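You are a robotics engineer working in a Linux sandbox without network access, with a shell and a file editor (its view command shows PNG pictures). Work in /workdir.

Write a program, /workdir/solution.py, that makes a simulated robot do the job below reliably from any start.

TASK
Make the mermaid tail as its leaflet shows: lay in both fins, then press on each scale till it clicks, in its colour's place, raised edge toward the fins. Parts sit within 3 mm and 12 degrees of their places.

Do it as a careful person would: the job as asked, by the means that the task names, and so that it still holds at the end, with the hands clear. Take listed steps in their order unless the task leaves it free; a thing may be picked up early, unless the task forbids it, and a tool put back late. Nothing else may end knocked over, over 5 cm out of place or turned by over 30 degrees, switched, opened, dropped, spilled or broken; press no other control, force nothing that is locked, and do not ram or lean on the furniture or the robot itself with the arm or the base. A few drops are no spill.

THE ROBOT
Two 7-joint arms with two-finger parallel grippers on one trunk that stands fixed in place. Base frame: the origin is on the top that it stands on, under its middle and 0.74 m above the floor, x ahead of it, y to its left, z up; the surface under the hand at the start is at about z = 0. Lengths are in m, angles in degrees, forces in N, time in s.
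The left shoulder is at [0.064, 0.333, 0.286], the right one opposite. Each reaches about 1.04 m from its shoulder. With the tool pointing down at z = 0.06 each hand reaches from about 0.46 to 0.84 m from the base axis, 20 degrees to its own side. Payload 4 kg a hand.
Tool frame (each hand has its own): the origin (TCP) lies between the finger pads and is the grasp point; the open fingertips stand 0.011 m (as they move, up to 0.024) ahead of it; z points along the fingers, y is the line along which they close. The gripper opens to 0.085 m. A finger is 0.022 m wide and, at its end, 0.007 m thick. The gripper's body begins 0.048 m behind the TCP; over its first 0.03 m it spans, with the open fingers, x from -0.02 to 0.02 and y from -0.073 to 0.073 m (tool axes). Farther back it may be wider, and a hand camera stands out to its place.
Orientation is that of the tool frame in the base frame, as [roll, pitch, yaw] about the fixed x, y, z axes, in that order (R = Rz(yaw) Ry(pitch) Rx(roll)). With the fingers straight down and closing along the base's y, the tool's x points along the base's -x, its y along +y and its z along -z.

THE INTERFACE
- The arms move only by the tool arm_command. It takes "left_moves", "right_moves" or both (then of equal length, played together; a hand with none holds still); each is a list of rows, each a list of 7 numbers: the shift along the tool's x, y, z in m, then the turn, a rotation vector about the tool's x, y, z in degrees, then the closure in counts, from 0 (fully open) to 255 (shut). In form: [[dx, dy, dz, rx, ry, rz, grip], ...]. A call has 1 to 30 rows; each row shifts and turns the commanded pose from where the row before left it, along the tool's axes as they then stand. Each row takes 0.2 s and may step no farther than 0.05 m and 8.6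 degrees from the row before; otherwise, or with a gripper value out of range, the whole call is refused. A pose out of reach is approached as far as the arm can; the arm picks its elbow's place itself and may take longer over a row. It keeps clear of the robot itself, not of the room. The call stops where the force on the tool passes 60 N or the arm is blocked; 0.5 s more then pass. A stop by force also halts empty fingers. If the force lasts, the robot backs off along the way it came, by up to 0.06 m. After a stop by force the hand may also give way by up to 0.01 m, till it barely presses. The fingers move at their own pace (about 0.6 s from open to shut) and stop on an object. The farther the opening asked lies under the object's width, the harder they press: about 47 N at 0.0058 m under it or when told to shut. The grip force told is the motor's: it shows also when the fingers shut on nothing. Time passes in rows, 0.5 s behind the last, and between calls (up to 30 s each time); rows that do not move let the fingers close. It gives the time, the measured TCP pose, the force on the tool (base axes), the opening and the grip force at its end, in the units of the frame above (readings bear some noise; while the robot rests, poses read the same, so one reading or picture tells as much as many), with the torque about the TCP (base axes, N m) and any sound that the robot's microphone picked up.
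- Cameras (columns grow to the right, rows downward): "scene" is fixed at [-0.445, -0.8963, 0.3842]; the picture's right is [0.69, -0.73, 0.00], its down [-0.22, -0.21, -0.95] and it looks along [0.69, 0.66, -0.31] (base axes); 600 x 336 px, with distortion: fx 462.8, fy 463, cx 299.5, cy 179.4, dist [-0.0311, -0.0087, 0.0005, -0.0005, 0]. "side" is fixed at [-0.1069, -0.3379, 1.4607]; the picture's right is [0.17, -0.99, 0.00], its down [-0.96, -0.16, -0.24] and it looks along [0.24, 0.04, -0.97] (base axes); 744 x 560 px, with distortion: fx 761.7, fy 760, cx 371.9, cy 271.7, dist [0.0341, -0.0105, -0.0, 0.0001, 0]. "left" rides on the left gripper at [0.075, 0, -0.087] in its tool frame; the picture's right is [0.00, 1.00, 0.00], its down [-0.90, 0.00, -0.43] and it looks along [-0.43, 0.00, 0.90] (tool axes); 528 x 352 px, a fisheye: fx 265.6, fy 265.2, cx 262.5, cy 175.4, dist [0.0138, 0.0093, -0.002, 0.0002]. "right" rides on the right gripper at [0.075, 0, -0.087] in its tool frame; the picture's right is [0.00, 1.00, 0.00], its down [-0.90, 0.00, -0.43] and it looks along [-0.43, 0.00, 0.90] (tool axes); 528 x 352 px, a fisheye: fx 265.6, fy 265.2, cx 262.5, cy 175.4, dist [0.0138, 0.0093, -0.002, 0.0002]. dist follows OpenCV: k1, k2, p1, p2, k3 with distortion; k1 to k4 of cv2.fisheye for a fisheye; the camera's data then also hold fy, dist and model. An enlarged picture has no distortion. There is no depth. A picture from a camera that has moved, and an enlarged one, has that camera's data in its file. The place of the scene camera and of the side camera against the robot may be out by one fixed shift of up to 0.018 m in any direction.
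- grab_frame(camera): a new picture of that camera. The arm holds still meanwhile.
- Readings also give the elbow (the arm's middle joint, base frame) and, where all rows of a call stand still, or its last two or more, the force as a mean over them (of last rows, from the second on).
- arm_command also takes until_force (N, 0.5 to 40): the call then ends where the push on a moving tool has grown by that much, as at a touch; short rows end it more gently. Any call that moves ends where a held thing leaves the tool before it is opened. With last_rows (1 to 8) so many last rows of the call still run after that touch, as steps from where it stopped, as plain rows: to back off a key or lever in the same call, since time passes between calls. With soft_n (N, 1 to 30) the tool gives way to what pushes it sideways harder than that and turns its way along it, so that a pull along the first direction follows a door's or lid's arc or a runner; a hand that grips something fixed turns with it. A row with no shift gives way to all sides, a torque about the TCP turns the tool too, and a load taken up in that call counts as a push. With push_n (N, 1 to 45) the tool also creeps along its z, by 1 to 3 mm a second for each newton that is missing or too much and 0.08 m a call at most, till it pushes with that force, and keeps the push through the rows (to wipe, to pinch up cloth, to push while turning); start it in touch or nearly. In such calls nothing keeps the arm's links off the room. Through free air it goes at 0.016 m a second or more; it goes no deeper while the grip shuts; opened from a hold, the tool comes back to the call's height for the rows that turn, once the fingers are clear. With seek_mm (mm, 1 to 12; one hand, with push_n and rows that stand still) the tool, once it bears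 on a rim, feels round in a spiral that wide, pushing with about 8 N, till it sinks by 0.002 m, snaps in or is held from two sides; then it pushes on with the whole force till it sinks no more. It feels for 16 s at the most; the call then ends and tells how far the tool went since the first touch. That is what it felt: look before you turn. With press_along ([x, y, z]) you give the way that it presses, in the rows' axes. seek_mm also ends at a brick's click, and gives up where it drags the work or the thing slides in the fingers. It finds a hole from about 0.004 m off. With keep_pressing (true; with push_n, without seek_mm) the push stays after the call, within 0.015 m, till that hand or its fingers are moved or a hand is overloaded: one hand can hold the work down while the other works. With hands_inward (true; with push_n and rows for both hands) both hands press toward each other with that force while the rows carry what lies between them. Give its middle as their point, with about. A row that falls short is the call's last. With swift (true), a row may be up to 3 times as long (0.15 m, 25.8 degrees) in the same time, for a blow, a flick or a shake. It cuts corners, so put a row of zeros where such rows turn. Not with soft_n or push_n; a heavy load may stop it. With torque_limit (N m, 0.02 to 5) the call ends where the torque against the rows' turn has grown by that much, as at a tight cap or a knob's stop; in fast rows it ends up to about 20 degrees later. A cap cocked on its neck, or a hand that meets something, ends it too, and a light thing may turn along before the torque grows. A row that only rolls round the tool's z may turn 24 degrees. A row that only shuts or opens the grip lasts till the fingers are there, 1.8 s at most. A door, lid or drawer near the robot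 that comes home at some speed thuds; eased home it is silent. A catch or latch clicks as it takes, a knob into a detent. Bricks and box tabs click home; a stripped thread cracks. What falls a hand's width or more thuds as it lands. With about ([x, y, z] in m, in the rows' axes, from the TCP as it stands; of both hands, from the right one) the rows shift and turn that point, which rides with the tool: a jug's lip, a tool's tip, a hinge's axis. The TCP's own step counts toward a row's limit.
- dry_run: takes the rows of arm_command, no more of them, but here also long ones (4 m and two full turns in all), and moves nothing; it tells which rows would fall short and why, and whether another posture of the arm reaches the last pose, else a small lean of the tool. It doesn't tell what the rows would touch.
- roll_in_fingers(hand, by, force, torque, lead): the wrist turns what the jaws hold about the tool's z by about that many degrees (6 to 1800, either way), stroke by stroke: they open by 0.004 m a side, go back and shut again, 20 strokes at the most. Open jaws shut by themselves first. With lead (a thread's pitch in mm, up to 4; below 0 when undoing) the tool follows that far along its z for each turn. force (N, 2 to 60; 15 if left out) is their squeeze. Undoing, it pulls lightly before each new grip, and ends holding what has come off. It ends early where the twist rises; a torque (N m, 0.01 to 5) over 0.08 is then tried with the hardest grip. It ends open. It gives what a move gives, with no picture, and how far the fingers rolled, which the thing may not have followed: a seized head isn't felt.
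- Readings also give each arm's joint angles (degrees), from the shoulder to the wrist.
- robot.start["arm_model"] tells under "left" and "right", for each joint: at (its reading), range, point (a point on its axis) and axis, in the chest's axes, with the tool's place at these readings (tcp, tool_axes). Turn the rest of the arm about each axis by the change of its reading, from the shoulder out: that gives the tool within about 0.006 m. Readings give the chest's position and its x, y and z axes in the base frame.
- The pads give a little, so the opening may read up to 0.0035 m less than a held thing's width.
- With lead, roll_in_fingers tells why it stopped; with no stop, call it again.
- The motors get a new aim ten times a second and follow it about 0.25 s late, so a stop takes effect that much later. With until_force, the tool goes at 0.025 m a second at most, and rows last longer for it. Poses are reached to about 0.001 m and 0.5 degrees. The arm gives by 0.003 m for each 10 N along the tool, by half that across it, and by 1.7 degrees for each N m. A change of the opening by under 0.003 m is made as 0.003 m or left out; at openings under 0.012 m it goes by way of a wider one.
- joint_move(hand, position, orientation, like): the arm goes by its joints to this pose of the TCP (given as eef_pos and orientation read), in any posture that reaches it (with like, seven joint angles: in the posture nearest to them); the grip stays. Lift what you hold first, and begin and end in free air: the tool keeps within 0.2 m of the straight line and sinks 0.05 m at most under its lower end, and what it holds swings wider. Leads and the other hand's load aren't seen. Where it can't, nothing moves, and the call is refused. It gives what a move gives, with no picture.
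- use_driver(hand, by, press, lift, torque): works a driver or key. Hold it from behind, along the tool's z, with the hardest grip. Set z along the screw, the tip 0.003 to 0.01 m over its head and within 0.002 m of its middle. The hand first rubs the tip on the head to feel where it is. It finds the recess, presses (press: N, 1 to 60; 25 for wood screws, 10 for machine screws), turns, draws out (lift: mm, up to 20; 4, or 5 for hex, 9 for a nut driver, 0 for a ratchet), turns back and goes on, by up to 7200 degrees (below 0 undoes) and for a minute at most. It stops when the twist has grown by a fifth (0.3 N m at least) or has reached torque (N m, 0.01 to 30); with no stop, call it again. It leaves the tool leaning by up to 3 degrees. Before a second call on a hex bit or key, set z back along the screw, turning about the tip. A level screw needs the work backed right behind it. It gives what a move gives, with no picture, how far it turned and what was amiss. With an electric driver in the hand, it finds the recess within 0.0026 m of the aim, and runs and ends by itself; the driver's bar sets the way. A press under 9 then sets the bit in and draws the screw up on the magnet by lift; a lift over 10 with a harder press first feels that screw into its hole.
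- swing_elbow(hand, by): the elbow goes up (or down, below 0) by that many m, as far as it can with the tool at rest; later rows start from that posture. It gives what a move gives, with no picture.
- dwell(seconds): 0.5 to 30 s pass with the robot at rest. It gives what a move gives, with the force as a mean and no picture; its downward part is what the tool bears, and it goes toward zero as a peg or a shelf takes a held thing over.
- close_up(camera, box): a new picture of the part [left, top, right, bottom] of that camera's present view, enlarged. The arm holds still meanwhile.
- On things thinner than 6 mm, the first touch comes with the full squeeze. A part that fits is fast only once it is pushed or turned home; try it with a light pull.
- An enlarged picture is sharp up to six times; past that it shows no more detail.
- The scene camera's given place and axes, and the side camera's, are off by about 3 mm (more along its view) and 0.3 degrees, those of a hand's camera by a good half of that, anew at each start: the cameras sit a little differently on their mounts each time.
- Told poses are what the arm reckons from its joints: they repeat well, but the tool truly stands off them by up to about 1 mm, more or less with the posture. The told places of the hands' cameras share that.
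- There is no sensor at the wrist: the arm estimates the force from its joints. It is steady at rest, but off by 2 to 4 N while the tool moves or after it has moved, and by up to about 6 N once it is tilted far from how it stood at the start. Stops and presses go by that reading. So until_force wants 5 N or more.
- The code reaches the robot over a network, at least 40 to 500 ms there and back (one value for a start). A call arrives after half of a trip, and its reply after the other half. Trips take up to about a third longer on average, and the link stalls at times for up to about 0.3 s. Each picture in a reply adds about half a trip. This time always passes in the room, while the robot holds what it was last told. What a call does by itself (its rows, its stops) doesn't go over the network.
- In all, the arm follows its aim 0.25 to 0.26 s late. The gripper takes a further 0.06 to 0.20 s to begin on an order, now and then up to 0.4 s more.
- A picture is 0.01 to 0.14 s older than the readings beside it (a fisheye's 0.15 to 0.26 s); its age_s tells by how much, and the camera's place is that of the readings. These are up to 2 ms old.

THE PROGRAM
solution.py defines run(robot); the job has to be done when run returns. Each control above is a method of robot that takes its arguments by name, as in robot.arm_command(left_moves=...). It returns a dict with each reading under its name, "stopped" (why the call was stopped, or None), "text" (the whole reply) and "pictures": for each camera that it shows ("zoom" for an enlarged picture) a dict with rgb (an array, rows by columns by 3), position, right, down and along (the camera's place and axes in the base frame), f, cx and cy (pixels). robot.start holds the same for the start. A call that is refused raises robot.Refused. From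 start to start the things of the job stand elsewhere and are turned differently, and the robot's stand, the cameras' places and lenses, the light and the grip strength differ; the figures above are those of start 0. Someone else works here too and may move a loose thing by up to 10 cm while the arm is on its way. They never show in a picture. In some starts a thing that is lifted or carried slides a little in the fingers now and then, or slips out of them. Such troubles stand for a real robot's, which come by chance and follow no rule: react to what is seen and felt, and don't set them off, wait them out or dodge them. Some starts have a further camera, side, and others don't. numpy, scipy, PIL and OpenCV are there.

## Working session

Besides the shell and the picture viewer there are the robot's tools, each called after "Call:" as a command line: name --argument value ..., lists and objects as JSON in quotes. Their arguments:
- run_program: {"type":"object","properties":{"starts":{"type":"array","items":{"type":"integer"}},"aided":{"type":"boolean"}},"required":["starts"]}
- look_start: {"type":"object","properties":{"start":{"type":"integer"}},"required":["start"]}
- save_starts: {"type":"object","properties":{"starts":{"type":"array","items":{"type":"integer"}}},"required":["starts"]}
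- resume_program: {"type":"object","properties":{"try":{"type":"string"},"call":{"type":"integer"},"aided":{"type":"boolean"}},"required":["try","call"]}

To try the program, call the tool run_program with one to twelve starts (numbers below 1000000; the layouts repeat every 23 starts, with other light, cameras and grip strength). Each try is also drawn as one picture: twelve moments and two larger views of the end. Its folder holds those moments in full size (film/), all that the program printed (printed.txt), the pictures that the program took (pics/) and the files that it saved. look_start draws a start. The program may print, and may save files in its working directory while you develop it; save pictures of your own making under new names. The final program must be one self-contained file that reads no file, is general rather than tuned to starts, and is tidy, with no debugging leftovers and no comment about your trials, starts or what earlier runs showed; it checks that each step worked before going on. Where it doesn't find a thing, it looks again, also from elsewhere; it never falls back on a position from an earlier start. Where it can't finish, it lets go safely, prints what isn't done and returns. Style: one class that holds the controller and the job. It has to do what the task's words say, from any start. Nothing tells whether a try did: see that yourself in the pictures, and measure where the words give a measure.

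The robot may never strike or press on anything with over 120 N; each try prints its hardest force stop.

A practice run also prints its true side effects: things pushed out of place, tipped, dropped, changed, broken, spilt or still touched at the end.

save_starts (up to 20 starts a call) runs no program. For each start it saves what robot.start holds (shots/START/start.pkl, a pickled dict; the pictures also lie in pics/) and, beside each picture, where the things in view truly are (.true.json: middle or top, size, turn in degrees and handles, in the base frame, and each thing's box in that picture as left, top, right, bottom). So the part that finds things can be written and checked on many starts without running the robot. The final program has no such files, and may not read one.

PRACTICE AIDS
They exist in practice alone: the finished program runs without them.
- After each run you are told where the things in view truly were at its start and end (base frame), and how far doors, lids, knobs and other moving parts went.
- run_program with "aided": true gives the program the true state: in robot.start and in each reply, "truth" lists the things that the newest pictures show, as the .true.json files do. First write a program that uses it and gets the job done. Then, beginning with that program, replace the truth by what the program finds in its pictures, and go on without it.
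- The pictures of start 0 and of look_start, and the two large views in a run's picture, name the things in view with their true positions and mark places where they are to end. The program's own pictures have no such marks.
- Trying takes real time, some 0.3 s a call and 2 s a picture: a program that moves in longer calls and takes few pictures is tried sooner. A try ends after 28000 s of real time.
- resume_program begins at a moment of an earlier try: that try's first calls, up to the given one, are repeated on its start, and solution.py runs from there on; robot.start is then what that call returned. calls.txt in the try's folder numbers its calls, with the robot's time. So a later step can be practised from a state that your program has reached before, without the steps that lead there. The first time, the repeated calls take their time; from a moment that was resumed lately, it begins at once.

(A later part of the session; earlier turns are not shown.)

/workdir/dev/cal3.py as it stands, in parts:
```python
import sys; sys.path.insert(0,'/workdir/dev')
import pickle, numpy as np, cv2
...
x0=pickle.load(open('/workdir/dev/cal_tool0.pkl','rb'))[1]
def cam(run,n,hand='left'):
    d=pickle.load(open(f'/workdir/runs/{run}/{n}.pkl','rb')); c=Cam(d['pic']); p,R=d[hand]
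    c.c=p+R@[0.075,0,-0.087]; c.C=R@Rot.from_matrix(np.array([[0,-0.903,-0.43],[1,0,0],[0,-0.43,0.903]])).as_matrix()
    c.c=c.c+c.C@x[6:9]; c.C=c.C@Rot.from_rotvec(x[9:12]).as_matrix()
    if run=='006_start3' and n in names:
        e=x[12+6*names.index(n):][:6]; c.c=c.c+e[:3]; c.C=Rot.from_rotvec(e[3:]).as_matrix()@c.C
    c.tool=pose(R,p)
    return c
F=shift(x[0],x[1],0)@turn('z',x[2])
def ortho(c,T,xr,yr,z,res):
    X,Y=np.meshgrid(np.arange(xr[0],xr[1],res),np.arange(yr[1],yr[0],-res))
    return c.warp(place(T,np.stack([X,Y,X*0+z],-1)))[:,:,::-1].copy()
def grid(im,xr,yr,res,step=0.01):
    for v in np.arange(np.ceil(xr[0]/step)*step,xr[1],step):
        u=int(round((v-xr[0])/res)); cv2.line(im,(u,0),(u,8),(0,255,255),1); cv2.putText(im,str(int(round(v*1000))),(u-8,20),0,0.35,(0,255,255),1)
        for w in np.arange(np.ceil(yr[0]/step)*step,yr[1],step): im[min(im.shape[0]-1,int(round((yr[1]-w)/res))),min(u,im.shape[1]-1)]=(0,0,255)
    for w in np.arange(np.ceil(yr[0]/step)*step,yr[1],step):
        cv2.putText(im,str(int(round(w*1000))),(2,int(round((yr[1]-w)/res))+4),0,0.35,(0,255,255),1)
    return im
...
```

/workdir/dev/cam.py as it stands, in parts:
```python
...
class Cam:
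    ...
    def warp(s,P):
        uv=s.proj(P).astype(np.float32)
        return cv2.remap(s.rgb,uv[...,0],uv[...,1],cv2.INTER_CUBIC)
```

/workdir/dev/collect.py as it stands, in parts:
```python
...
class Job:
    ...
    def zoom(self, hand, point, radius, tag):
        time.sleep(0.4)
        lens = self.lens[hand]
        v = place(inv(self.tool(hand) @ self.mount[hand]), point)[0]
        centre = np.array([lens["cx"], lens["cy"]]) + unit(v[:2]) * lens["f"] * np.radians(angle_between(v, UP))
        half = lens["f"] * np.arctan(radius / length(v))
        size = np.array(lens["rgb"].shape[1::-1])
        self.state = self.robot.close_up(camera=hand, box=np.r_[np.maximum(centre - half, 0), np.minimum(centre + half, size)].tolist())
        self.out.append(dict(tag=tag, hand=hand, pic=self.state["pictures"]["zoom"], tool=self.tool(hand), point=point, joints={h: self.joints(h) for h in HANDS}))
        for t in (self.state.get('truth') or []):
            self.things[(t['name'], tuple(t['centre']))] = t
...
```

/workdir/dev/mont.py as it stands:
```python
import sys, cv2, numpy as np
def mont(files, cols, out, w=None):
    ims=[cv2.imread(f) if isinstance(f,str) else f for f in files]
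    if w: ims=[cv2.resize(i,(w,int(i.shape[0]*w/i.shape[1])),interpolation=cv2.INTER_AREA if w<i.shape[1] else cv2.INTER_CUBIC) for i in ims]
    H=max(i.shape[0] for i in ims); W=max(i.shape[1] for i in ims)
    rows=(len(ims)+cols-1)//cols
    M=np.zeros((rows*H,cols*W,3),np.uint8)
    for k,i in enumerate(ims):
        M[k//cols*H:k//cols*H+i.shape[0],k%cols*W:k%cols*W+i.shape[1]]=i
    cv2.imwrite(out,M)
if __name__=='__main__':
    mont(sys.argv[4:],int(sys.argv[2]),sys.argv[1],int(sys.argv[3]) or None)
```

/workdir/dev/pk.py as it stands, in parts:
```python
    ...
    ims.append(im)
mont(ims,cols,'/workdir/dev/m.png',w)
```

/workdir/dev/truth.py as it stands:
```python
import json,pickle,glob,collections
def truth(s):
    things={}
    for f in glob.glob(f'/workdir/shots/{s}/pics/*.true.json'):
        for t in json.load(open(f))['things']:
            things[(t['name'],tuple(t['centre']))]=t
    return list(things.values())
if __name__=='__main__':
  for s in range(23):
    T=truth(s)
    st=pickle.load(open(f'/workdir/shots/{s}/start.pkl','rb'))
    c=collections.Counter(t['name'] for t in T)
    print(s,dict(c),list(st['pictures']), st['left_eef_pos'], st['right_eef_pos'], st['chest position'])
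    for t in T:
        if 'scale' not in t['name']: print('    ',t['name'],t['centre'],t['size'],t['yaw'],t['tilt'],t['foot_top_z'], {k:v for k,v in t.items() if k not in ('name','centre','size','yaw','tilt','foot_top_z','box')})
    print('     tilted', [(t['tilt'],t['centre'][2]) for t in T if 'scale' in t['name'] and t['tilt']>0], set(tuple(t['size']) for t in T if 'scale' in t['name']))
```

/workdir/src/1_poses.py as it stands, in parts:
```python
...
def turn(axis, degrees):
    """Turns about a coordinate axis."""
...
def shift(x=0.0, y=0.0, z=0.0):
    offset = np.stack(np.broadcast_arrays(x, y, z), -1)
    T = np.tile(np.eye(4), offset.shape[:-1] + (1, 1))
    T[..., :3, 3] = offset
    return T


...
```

Call:
run_program --starts '[1]' --aided true

```text
start 1: the program crashed; ended at 10 s after 3 calls; force stops 0; side effects: none; picture: runs/013_start1/film.png
truly, at the start (base frame, m): tail form middle [0.255, -0.255, 0.01], turned -90.0 degrees; tail fin middle [0.421, -0.152, 0.005], turned -103.0 degrees; tail fin middle [0.412, -0.346, 0.005], turned -95.0 degrees; purple tail scale middle [0.315, 0.132, 0.022], turned 176.0 degrees; pink tail scale middle [0.104, -0.595, 0.01], turned 154.0 degrees; pink tail scale middle [0.1, -0.172, 0.01], turned -114.0 degrees; purple tail scale middle [0.245, 0.104, 0.022], turned -65.0 degrees; pink tail scale middle [0.427, -0.573, 0.01], turned 27.0 degrees; white tail scale middle [0.296, -0.726, 0.01], turned 33.0 degrees; pink tail scale middle [0.183, -0.585, 0.022], turned 84.0 degrees; purple tail scale middle [0.421, -0.289, 0.01], turned -23.0 degrees; pink tail scale middle [0.267, 0.032, 0.022], turned -141.0 degrees; pink tail scale middle [0.098, 0.159, 0.01], turned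 108.0 degrees; purple tail scale middle [0.359, -0.477, 0.022], turned 120.0 degrees; white tail scale middle [0.441, -0.397, 0.012], turned 60.0 degrees; pink tail scale middle [0.091, 0.006, 0.01], turned 4.0 degrees
truly, at the end (base frame, m): tail form middle [0.255, -0.255, 0.01], turned -90.0 degrees; tail fin middle [0.421, -0.152, 0.005], turned -103.0 degrees; tail fin middle [0.412, -0.346, 0.005], turned -95.0 degrees; purple tail scale middle [0.315, 0.132, 0.022], turned 176.0 degrees; pink tail scale middle [0.104, -0.595, 0.01], turned 154.0 degrees; pink tail scale middle [0.1, -0.172, 0.01], turned -114.0 degrees; purple tail scale middle [0.245, 0.104, 0.022], turned -65.0 degrees; pink tail scale middle [0.427, -0.573, 0.01], turned 27.0 degrees; white tail scale middle [0.296, -0.726, 0.01], turned 33.0 degrees; pink tail scale middle [0.183, -0.585, 0.022], turned 84.0 degrees; purple tail scale middle [0.421, -0.289, 0.01], turned -23.0 degrees; pink tail scale middle [0.267, 0.032, 0.022], turned -141.0 degrees; pink tail scale middle [0.098, 0.159, 0.01], turned 108.0 degrees; purple tail scale middle [0.359, -0.477, 0.022], turned 120.0 degrees; white tail scale middle [0.441, -0.397, 0.012], turned 60.0 degrees; pink tail scale middle [0.091, 0.006, 0.01], turned 4.0 degrees
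Traceback (most recent call last):
  File "solution.py", line 263, in run
    j.look(hand, np.array([0.33, y, 0]), 0.43, 0, 1.0, 'survey', pitch=0)
    ~~~~~~^^^^^^^^^^^^^^^^^^^^^^^^^^^^^^^^^^^^^^^^^^^^^^^^^^^^^^^^^^^^^^^
  File "solution.py", line 255, in look
    self.zoom(hand, point, radius, tag)
    ~~~~~~~~~^^^^^^^^^^^^^^^^^^^^^^^^^^
  File "solution.py", line 235, in zoom
    self.out.append(dict(tag=tag, hand=hand, pic=self.state["pictures"]["zoom"], tool=self.tool(hand), point=point, joints={h: self.joints(h) for h in HANDS}))
                                                                                      ~~~~~~~~~^^^^^^
  File "solution.py", line 195, in tool
    return pose(Rotation.from_euler("xyz", self.state[hand + "_orientation"], degrees=True).as_matrix(), self.state[hand + "_eef_pos"])
                                           ~~~~~~~~~~^^^^^^^^^^^^^^^^^^^^^^^
KeyError: 'right_orientation'
```

```bash
cd /workdir; python3 - <<'E'
s=open('dev/collect.py').read()
s=s.replace("        time.sleep(0.4)\n","        self.state = self.robot.dwell(seconds=0.5)\n")
s=s.replace("self.state = self.robot.close_up(","reply = self.robot.close_up(").replace('pic=self.state["pictures"]','pic=reply["pictures"]').replace("self.state.get('truth')","reply.get('truth')")
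open('dev/collect.py','w').write(s)
E
cat src/1_poses.py src/2_robot.py dev/collect.py > solution.py
```

```text
(no output)
```

Call:
run_program --starts '[1]' --aided true

```text
start 1: the program ran to its end; ended at 229 s after 143 calls; force stops 0; side effects: none; picture: runs/014_start1/film.png
truly, at the start (base frame, m): tail form middle [0.255, -0.255, 0.01], turned -90.0 degrees; tail fin middle [0.421, -0.152, 0.005], turned -103.0 degrees; tail fin middle [0.412, -0.346, 0.005], turned -95.0 degrees; purple tail scale middle [0.315, 0.132, 0.022], turned 176.0 degrees; pink tail scale middle [0.104, -0.595, 0.01], turned 154.0 degrees; pink tail scale middle [0.1, -0.172, 0.01], turned -114.0 degrees; purple tail scale middle [0.245, 0.104, 0.022], turned -65.0 degrees; pink tail scale middle [0.427, -0.573, 0.01], turned 27.0 degrees; white tail scale middle [0.296, -0.726, 0.01], turned 33.0 degrees; pink tail scale middle [0.183, -0.585, 0.022], turned 84.0 degrees; purple tail scale middle [0.421, -0.289, 0.01], turned -23.0 degrees; pink tail scale middle [0.267, 0.032, 0.022], turned -141.0 degrees; pink tail scale middle [0.098, 0.159, 0.01], turned 108.0 degrees; purple tail scale middle [0.359, -0.477, 0.022], turned 120.0 degrees; white tail scale middle [0.441, -0.397, 0.012], turned 60.0 degrees; pink tail scale middle [0.091, 0.006, 0.01], turned 4.0 degrees
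truly, at the end (base frame, m): tail form middle [0.255, -0.255, 0.01], turned -90.0 degrees; tail fin middle [0.421, -0.152, 0.005], turned -103.0 degrees; tail fin middle [0.412, -0.346, 0.005], turned -95.0 degrees; purple tail scale middle [0.315, 0.132, 0.022], turned 176.0 degrees; pink tail scale middle [0.104, -0.595, 0.01], turned 154.0 degrees; pink tail scale middle [0.1, -0.172, 0.01], turned -114.0 degrees; purple tail scale middle [0.245, 0.104, 0.022], turned -65.0 degrees; pink tail scale middle [0.427, -0.573, 0.01], turned 27.0 degrees; white tail scale middle [0.296, -0.726, 0.01], turned 33.0 degrees; pink tail scale middle [0.183, -0.585, 0.022], turned 84.0 degrees; purple tail scale middle [0.421, -0.289, 0.01], turned -23.0 degrees; pink tail scale middle [0.267, 0.032, 0.022], turned -141.0 degrees; pink tail scale middle [0.098, 0.159, 0.01], turned 108.0 degrees; purple tail scale middle [0.359, -0.477, 0.022], turned 120.0 degrees; white tail scale middle [0.441, -0.397, 0.012], turned 60.0 degrees; pink tail scale middle [0.091, 0.006, 0.01], turned 4.0 degrees
odd None [105.   3.   0. 137.  17.  51.  92.] [ 94.5   3.5 -11.  136.6  17.7  51.2  90.7]
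16 16 t 228.4
```

```bash
cd /workdir; cat > dev/dv.py <<'E'
import sys,pickle,cv2,numpy as np
sys.path.insert(0,'/workdir/dev')
from mont import mont
d=pickle.load(open(sys.argv[1]+'/data.pkl','rb'))
vs=[(i,v) for i,v in enumerate(d['views']) if v['tag'] in sys.argv[2].split(',')]
a,b=(int(x) for x in sys.argv[5:7]) if len(sys.argv)>5 else (0,999)
ims=[]
for i,v in vs[a:b]:
    im=v['pic']['rgb'][:,:,::-1].copy(); cv2.putText(im,str(i),(5,25),0,0.8,(0,255,255),2); ims.append(im)
print([(v['pic']['rgb'].shape[:2],round(v['pic']['f']),round(v['pic']['cx']),round(v['pic']['cy'])) for i,v in vs[a:a+3]])
mont(ims,int(sys.argv[3]),'/workdir/dev/m.png',int(sys.argv[4]))
E
python3 dev/dv.py runs/014_start1 survey 4 420; cp dev/m.png dev/m1.png; python3 dev/dv.py runs/014_start1 form,part 6 270 0 24; python3 dev/mont.py dev/m.png 1 0 dev/m1.png dev/m.png; python3 -c "
import cv2; a=cv2.imread('/workdir/dev/m.png'); import numpy as np; a=a[a.max((1,2))>0]; cv2.imwrite('/workdir/dev/m.png',a)"
```

```text
[((528, 528), 123, 264, 264), ((528, 528), 123, 264, 264), ((528, 528), 123, 264, 264)]
[((528, 528), 334, 264, 322), ((528, 528), 250, 264, 282), ((528, 528), 333, 266, 321)]
```

View /workdir/dev/m.png

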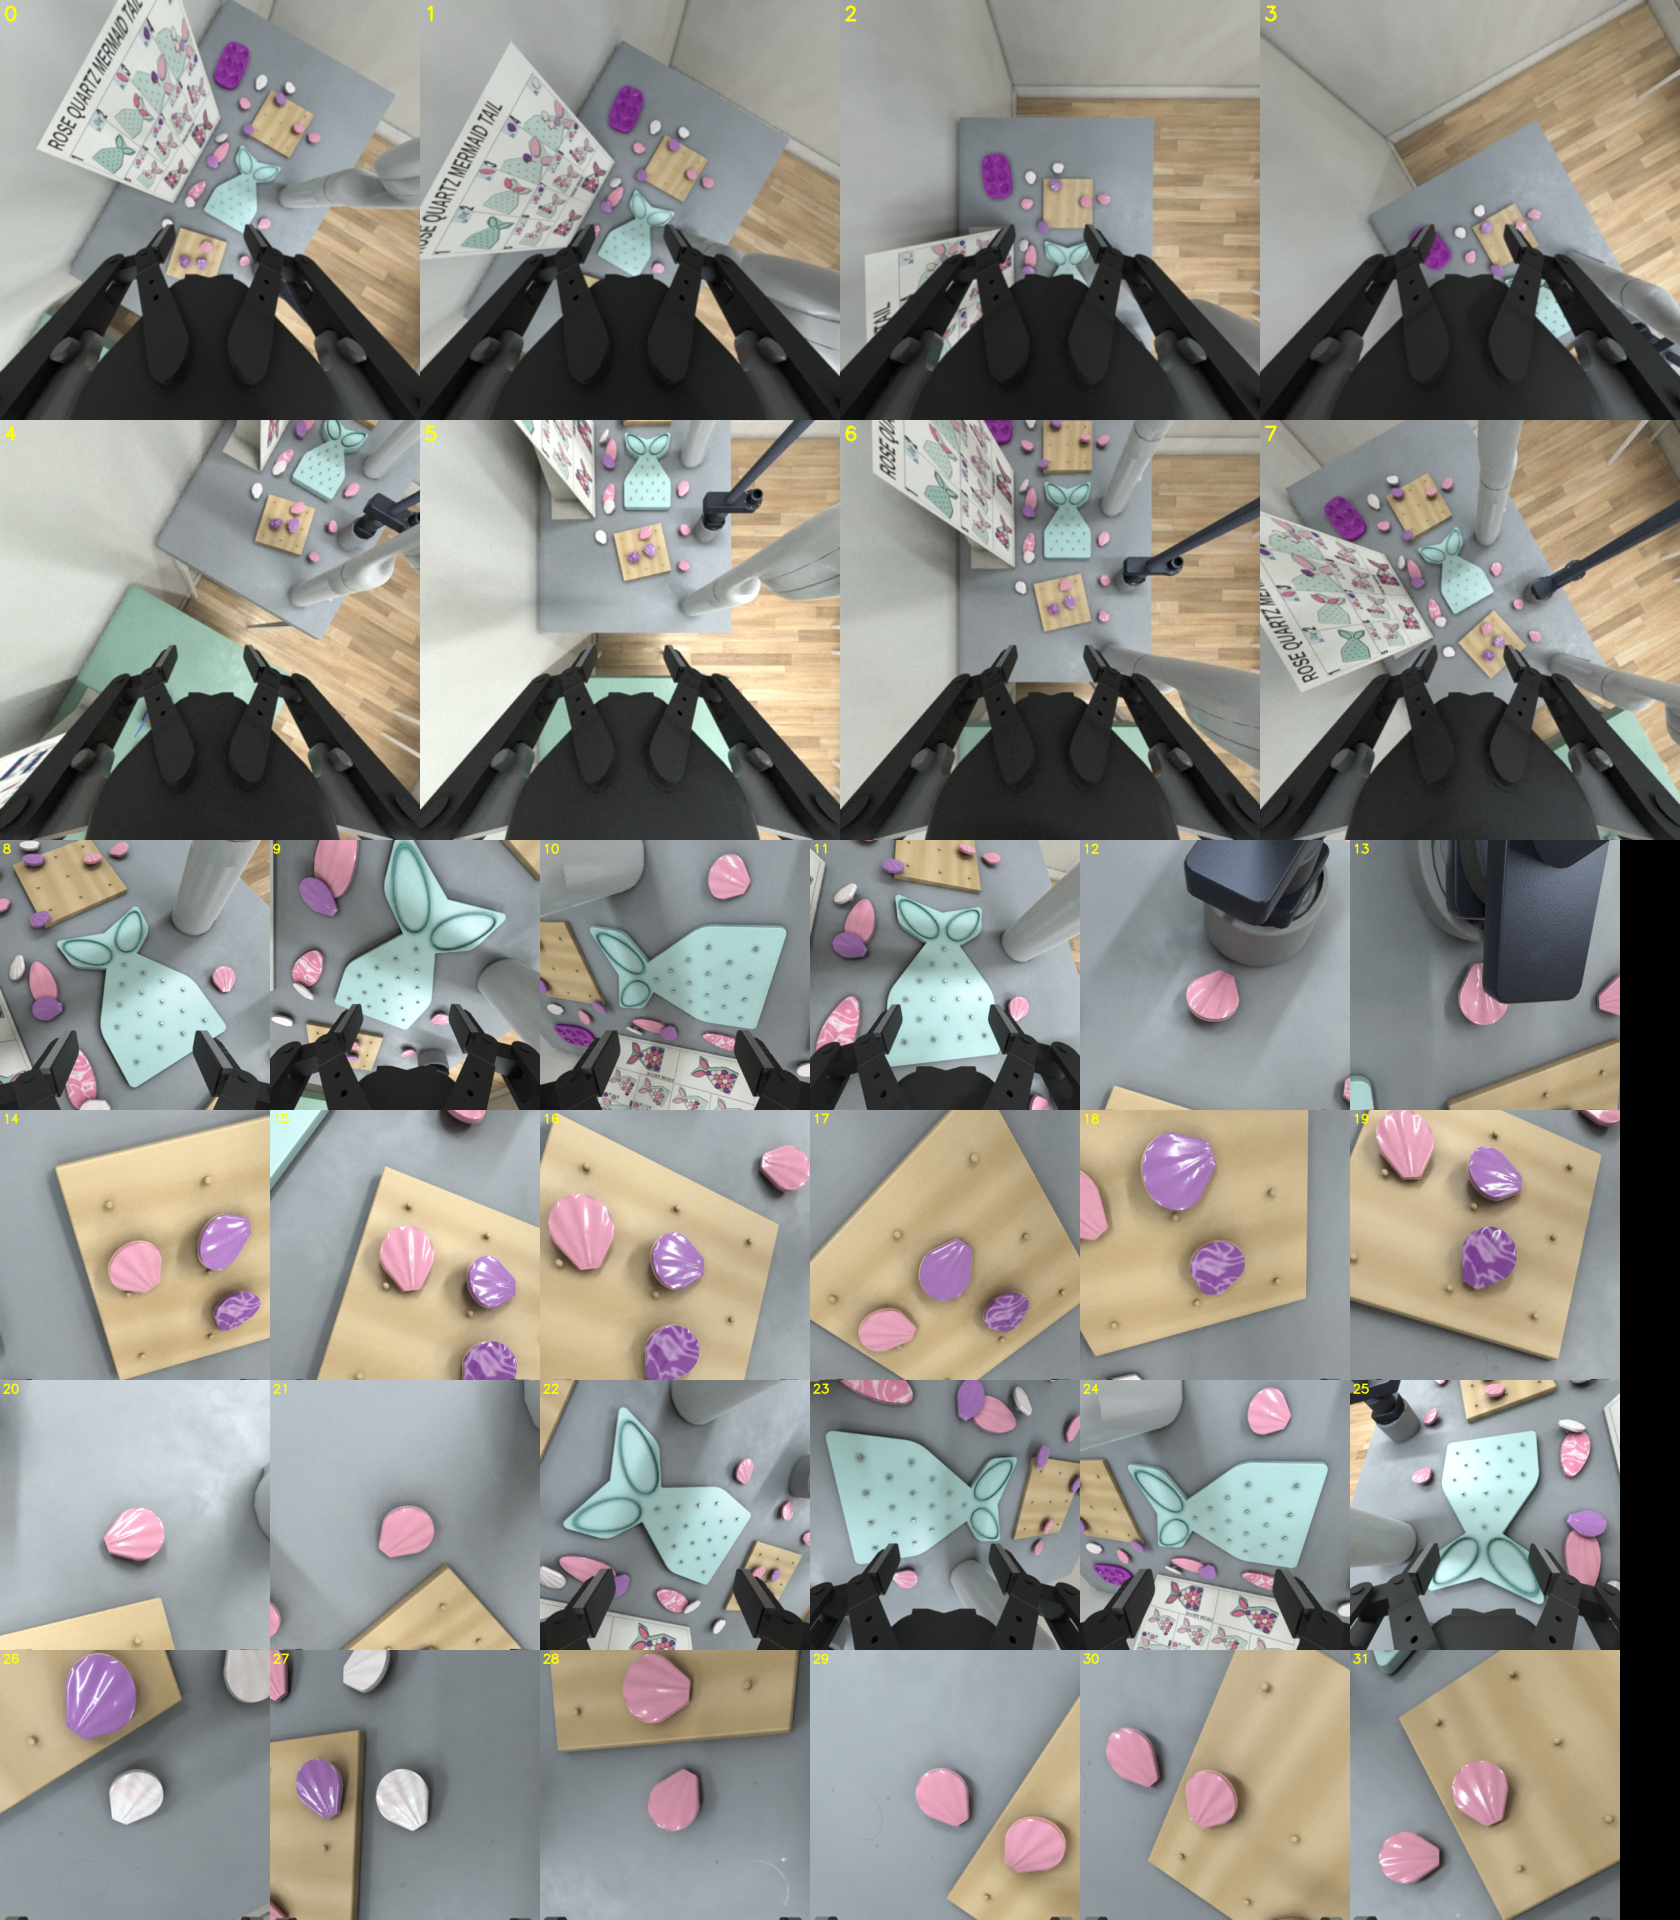

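```bash
cd /workdir; ls runs/012_start0/pics | head -20; cat runs/012_start0/pics/$(ls runs/012_start0/pics | grep json | tail -1); cat > dev/col.py <<'E'
import sys,glob,json,pickle,numpy as np,cv2
sys.path.insert(0,'/workdir/dev')
from cam import Cam
from truth import truth
def pics(s):
    out=[]
    for f in sorted(glob.glob(f'/workdir/runs/012_start{s}/pics/*.png')):
        j=json.load(open(f[:-4]+'.json')); 
        if 'left' not in f and 'right' not in f: continue
        j['rgb']=cv2.imread(f)[:,:,::-1].copy(); j['hand']='left' if 'left' in f.split('/')[-1] else 'right'; j['name']=f
        out.append(j)
    return out
def feat(rgb):
    L=np.log(rgb.astype(np.float32)+6)
    return np.stack([L[...,0]-L[...,1],L[...,2]-L[...,1],L.mean(-1)],-1)
if __name__=='__main__':
  for s in range(12):
    T=truth(s); form=[t for t in T if 'form' in t['name']][0]
    for hand in ('left','right'):
        rows={}; ex=[]
        for p in pics(s):
            if p['hand']!=hand or p['position'][2]<0.42 or abs(p['along'][2])<0.98: continue
            c=Cam(p)
            X,Y=np.meshgrid(np.arange(0.05,0.5,0.005),form['centre'][1]+np.arange(-0.5,0.5,0.005))
            f=feat(c.warp(np.stack([X,Y,0*X],-1)))[np.abs(Y-c.c[1])<0.3]
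            if len(f)<500: continue
            f=f[(np.abs(f[:,:2])<0.15).all(1)&(f[:,2]>4.2)]; g=np.median(f,0); ex.append(g)
            for t in T:
                if abs(t['centre'][1]-c.c[1])>0.25 or t['centre'][0]>0.45: continue
                r=0.012; X,Y=np.meshgrid(np.linspace(-r,r,9),np.linspace(-r,r,9))
                rows.setdefault(t['name'].split()[0]+t['name'].split()[1][:2],[]).append(np.median(feat(c.warp(np.stack([X,Y,0*X],-1)+t['centre']+[0,0,0.003])).reshape(-1,3),0)-g)
        if ex: print(s,hand[0],'grey',np.round(np.median(ex,0)[:2],2),np.round([e[2] for e in ex],2),' '.join(f"{k[:4]}{k[-2:] if k[0]=='t' else ''} {np.round(np.median(v,0),2)}" for k,v in sorted(rows.items()) if k!='tailfi'))
E
python3 dev/col.py
```

```text
000_left.json
000_left.png
000_right.json
000_right.png
000_scene.json
000_scene.png
000_side.json
000_side.png
003_left.json
003_left.png
006_left.json
006_left.png
009_left.json
009_left.png
011_left.json
011_left.png
014_right.json
014_right.png
017_right.json
017_right.png
{"position": [0.4005, -0.5492, 0.4306], "right": [0.0012, 1.0, -0.0008], "down": [1.0, -0.0012, 0.0076], "along": [0.0076, -0.0008, -1.0], "f": 265.6, "cx": 262.5, "cy": 175.4, "fy": 265.2, "dist": [0.0138, 0.0093, -0.002, 0.0002], "model": "fisheye", "age_s": 0.159}0 l grey [-0.03  0.  ] [4.91 4.93 4.98] pink [0.34 0.09 0.24] purp [ 0.34  0.36 -0.06] tailfo [-0.13 -0.03  0.27]
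0 r grey [-0.03  0.04] [4.98 4.94 5.02] pink [0.37 0.1  0.23] purp [0.33 0.36 0.05] tailfo [-0.13 -0.04  0.3 ] whit [ 0.05 -0.02  0.45]
1 l grey [-0.05  0.02] [5.12 4.95 4.94] pink [0.36 0.09 0.24] purp [0.34 0.37 0.04]
1 r grey [-0.05  0.03] [5.01 5.   4.95] pink [0.36 0.09 0.28] purp [0.35 0.37 0.02] tailfo [-0.13 -0.05  0.21] whit [ 0.07 -0.04  0.3 ]
2 l grey [-0.02 -0.01] [4.81 4.88 4.78 4.85] pink [0.38 0.1  0.22] purp [0.3  0.33 0.1 ] tailfo [-0.12 -0.03  0.35]
2 r grey [ 0.02 -0.03] [4.93 4.98 4.77] pink [0.33 0.09 0.18] purp [ 0.38  0.41 -0.01] tailfo [-0.13 -0.03  0.34]
3 l grey [-0.04 -0.01] [4.93 4.88 4.81 4.87] pink [0.37 0.1  0.24] purp [0.32 0.35 0.04] tailfo [-0.13 -0.03  0.32] whit [ 0.06 -0.03  0.4 ]
3 r grey [-0.04  0.01] [4.97 4.94 4.77] pink [0.38 0.1  0.25] purp [ 0.37  0.38 -0.21] tailfo [-0.14 -0.04  0.35] whit [ 0.06 -0.02  0.43]
4 l grey [ 0.03 -0.03] [5.01 5.09 4.96 5.06] pink [0.3  0.09 0.26] purp [ 0.33  0.36 -0.05] tailfo [-0.11 -0.02  0.26] whit [ 0.03 -0.02  0.41]
4 r grey [-0.01  0.01] [5.08 5.14 5.08] pink [0.27 0.08 0.3 ] purp [ 0.34  0.38 -0.01] tailfo [-0.14 -0.03  0.23] whit [ 0.03 -0.02  0.35]
5 l grey [-0.02  0.03] [5.01 5.   5.02] pink [0.36 0.09 0.16] purp [0.35 0.38 0.02] tailfo [-0.13 -0.03  0.32]
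5 r grey [-0.05  0.02] [4.9  4.99 4.96] pink [0.34 0.09 0.31] purp [0.31 0.34 0.1 ] tailfo [-0.14 -0.04  0.29] whit [ 0.05 -0.02  0.47]
6 l grey [ 0.03 -0.07] [4.96 4.92 4.99 5.01] pink [0.29 0.09 0.28] purp [0.32 0.35 0.05] tailfo [-0.12 -0.03  0.32] whit [ 0.05 -0.02  0.38]
6 r grey [ 0.06 -0.04] [5.01 4.94 4.92] pink [0.29 0.09 0.33] purp [0.35 0.38 0.02] whit [ 0.04 -0.02  0.4 ]
7 l grey [-0.01 -0.04] [5.15 5.12 5.12 5.18] pink [0.3  0.09 0.26] purp [0.33 0.36 0.02] tailfo [-0.12 -0.03  0.31] whit [0.02 0.   0.39]
7 r grey [-0.01 -0.01] [5.16 5.18 5.02 5.04] pink [0.3  0.09 0.25] purp [0.31 0.33 0.08] tailfo [-0.13 -0.03  0.31] whit [ 0.01 -0.    0.39]
8 l grey [-0.01  0.  ] [5.07 5.06 5.01 4.99] pink [0.34 0.1  0.28] purp [0.32 0.36 0.09] tailfo [-0.12 -0.03  0.32] whit [ 0.04 -0.01  0.46]
8 r grey [-0.01  0.02] [4.98 4.96 4.81] pink [0.35 0.1  0.32] purp [ 0.36  0.38 -0.16] tailfo [-0.13 -0.03  0.33] whit [ 0.06 -0.03  0.37]
9 l grey [ 0.05 -0.04] [5.   4.93 4.93 4.98] pink [0.36 0.1  0.2 ] purp [0.3  0.33 0.09] tailfo [-0.12 -0.03  0.33]
9 r grey [-0.04  0.02] [5.14 5.14 5.04 5.1 ] pink [0.36 0.09 0.2 ] purp [0.27 0.3  0.19] tailfo [-0.13 -0.03  0.36] whit [ 0.07 -0.04  0.16]
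10 l grey [-0.03  0.04] [5.09 4.99 5.01 4.94] pink [0.37 0.09 0.23] purp [0.35 0.37 0.01] tailfo [-0.13 -0.04  0.32] whit [ 0.06 -0.03  0.44]
10 r grey [-0.04  0.06] [4.9  4.87 4.84 4.84] pink [0.38 0.1  0.15] purp [0.32 0.35 0.13] tailfo [-0.14 -0.04  0.33] whit [ 0.06 -0.03  0.45]
11 l grey [-0.06  0.02] [5.07 5.01 4.96] pink [0.32 0.09 0.26] purp [0.32 0.35 0.04] tailfo [-0.11 -0.03  0.32]
11 r grey [-0.04  0.02] [5.14 5.09 5.14 5.18] pink [0.3  0.09 0.27] purp [0.33 0.37 0.06] tailfo [-0.13 -0.03  0.27] whit [ 0.04 -0.02  0.39]
```

```bash
cd /workdir; cat > dev/cal4.py <<'E'
from cal3 import *
d=pickle.load(open('/workdir/runs/007_start3/x0.pkl','rb'))
print([k for k in d], d['left'][0], d['right'][0])
ims=[]
xr,yr=(-0.032,0.032),(-0.028,0.028)
for n,peg in (('x0',(0.04,0)),('x1',(0.006,-0.0235)),('x1',(0.006,0.0235))):
    c=cam('007_start3',n,'left' if np.linalg.norm(d['left'][0]-d['pic']['position'])<0.15 else 'right')
    T=F@shift(*peg,0.014)@shift(-0.001,0,0.0111)@turn('y',-14)
    ims.append(grid(ortho(c,T,xr,yr,0.0025,0.000125),xr,yr,0.000125,0.005))
mont(ims,3,'dev/m1.png')
ims=[]
xr,yr=(-0.06,0.06),(-0.035,0.035)
for n,T in (('n0',shift(0.483,0.132)@turn('z',-103+180)),('n1',shift(0.483,0.132)@turn('z',-103+180)),('n3',shift(0.475,-0.058)@turn('z',-78)),('n4',shift(0.475,-0.058)@turn('z',-78))):
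    if n in('n0','n1'): T=T@turn('z',180)
    ims.append(grid(ortho(cam('006_start3',n),T,xr,yr,0.008,0.00016),xr,yr,0.00016,0.01))
mont(ims,2,'dev/m.png')
mont(['dev/m1.png','dev/m.png'],1,'dev/m.png')
a=cv2.imread('dev/m.png'); cv2.imwrite('dev/m.png',a[a.max((1,2))>0])
E
python3 dev/cal4.py
```

```text
['pic', 'left', 'right', 'truth'] [ 0.3038 -0.0401  0.1446] [ 0.3591 -0.4492  0.3   ]
```

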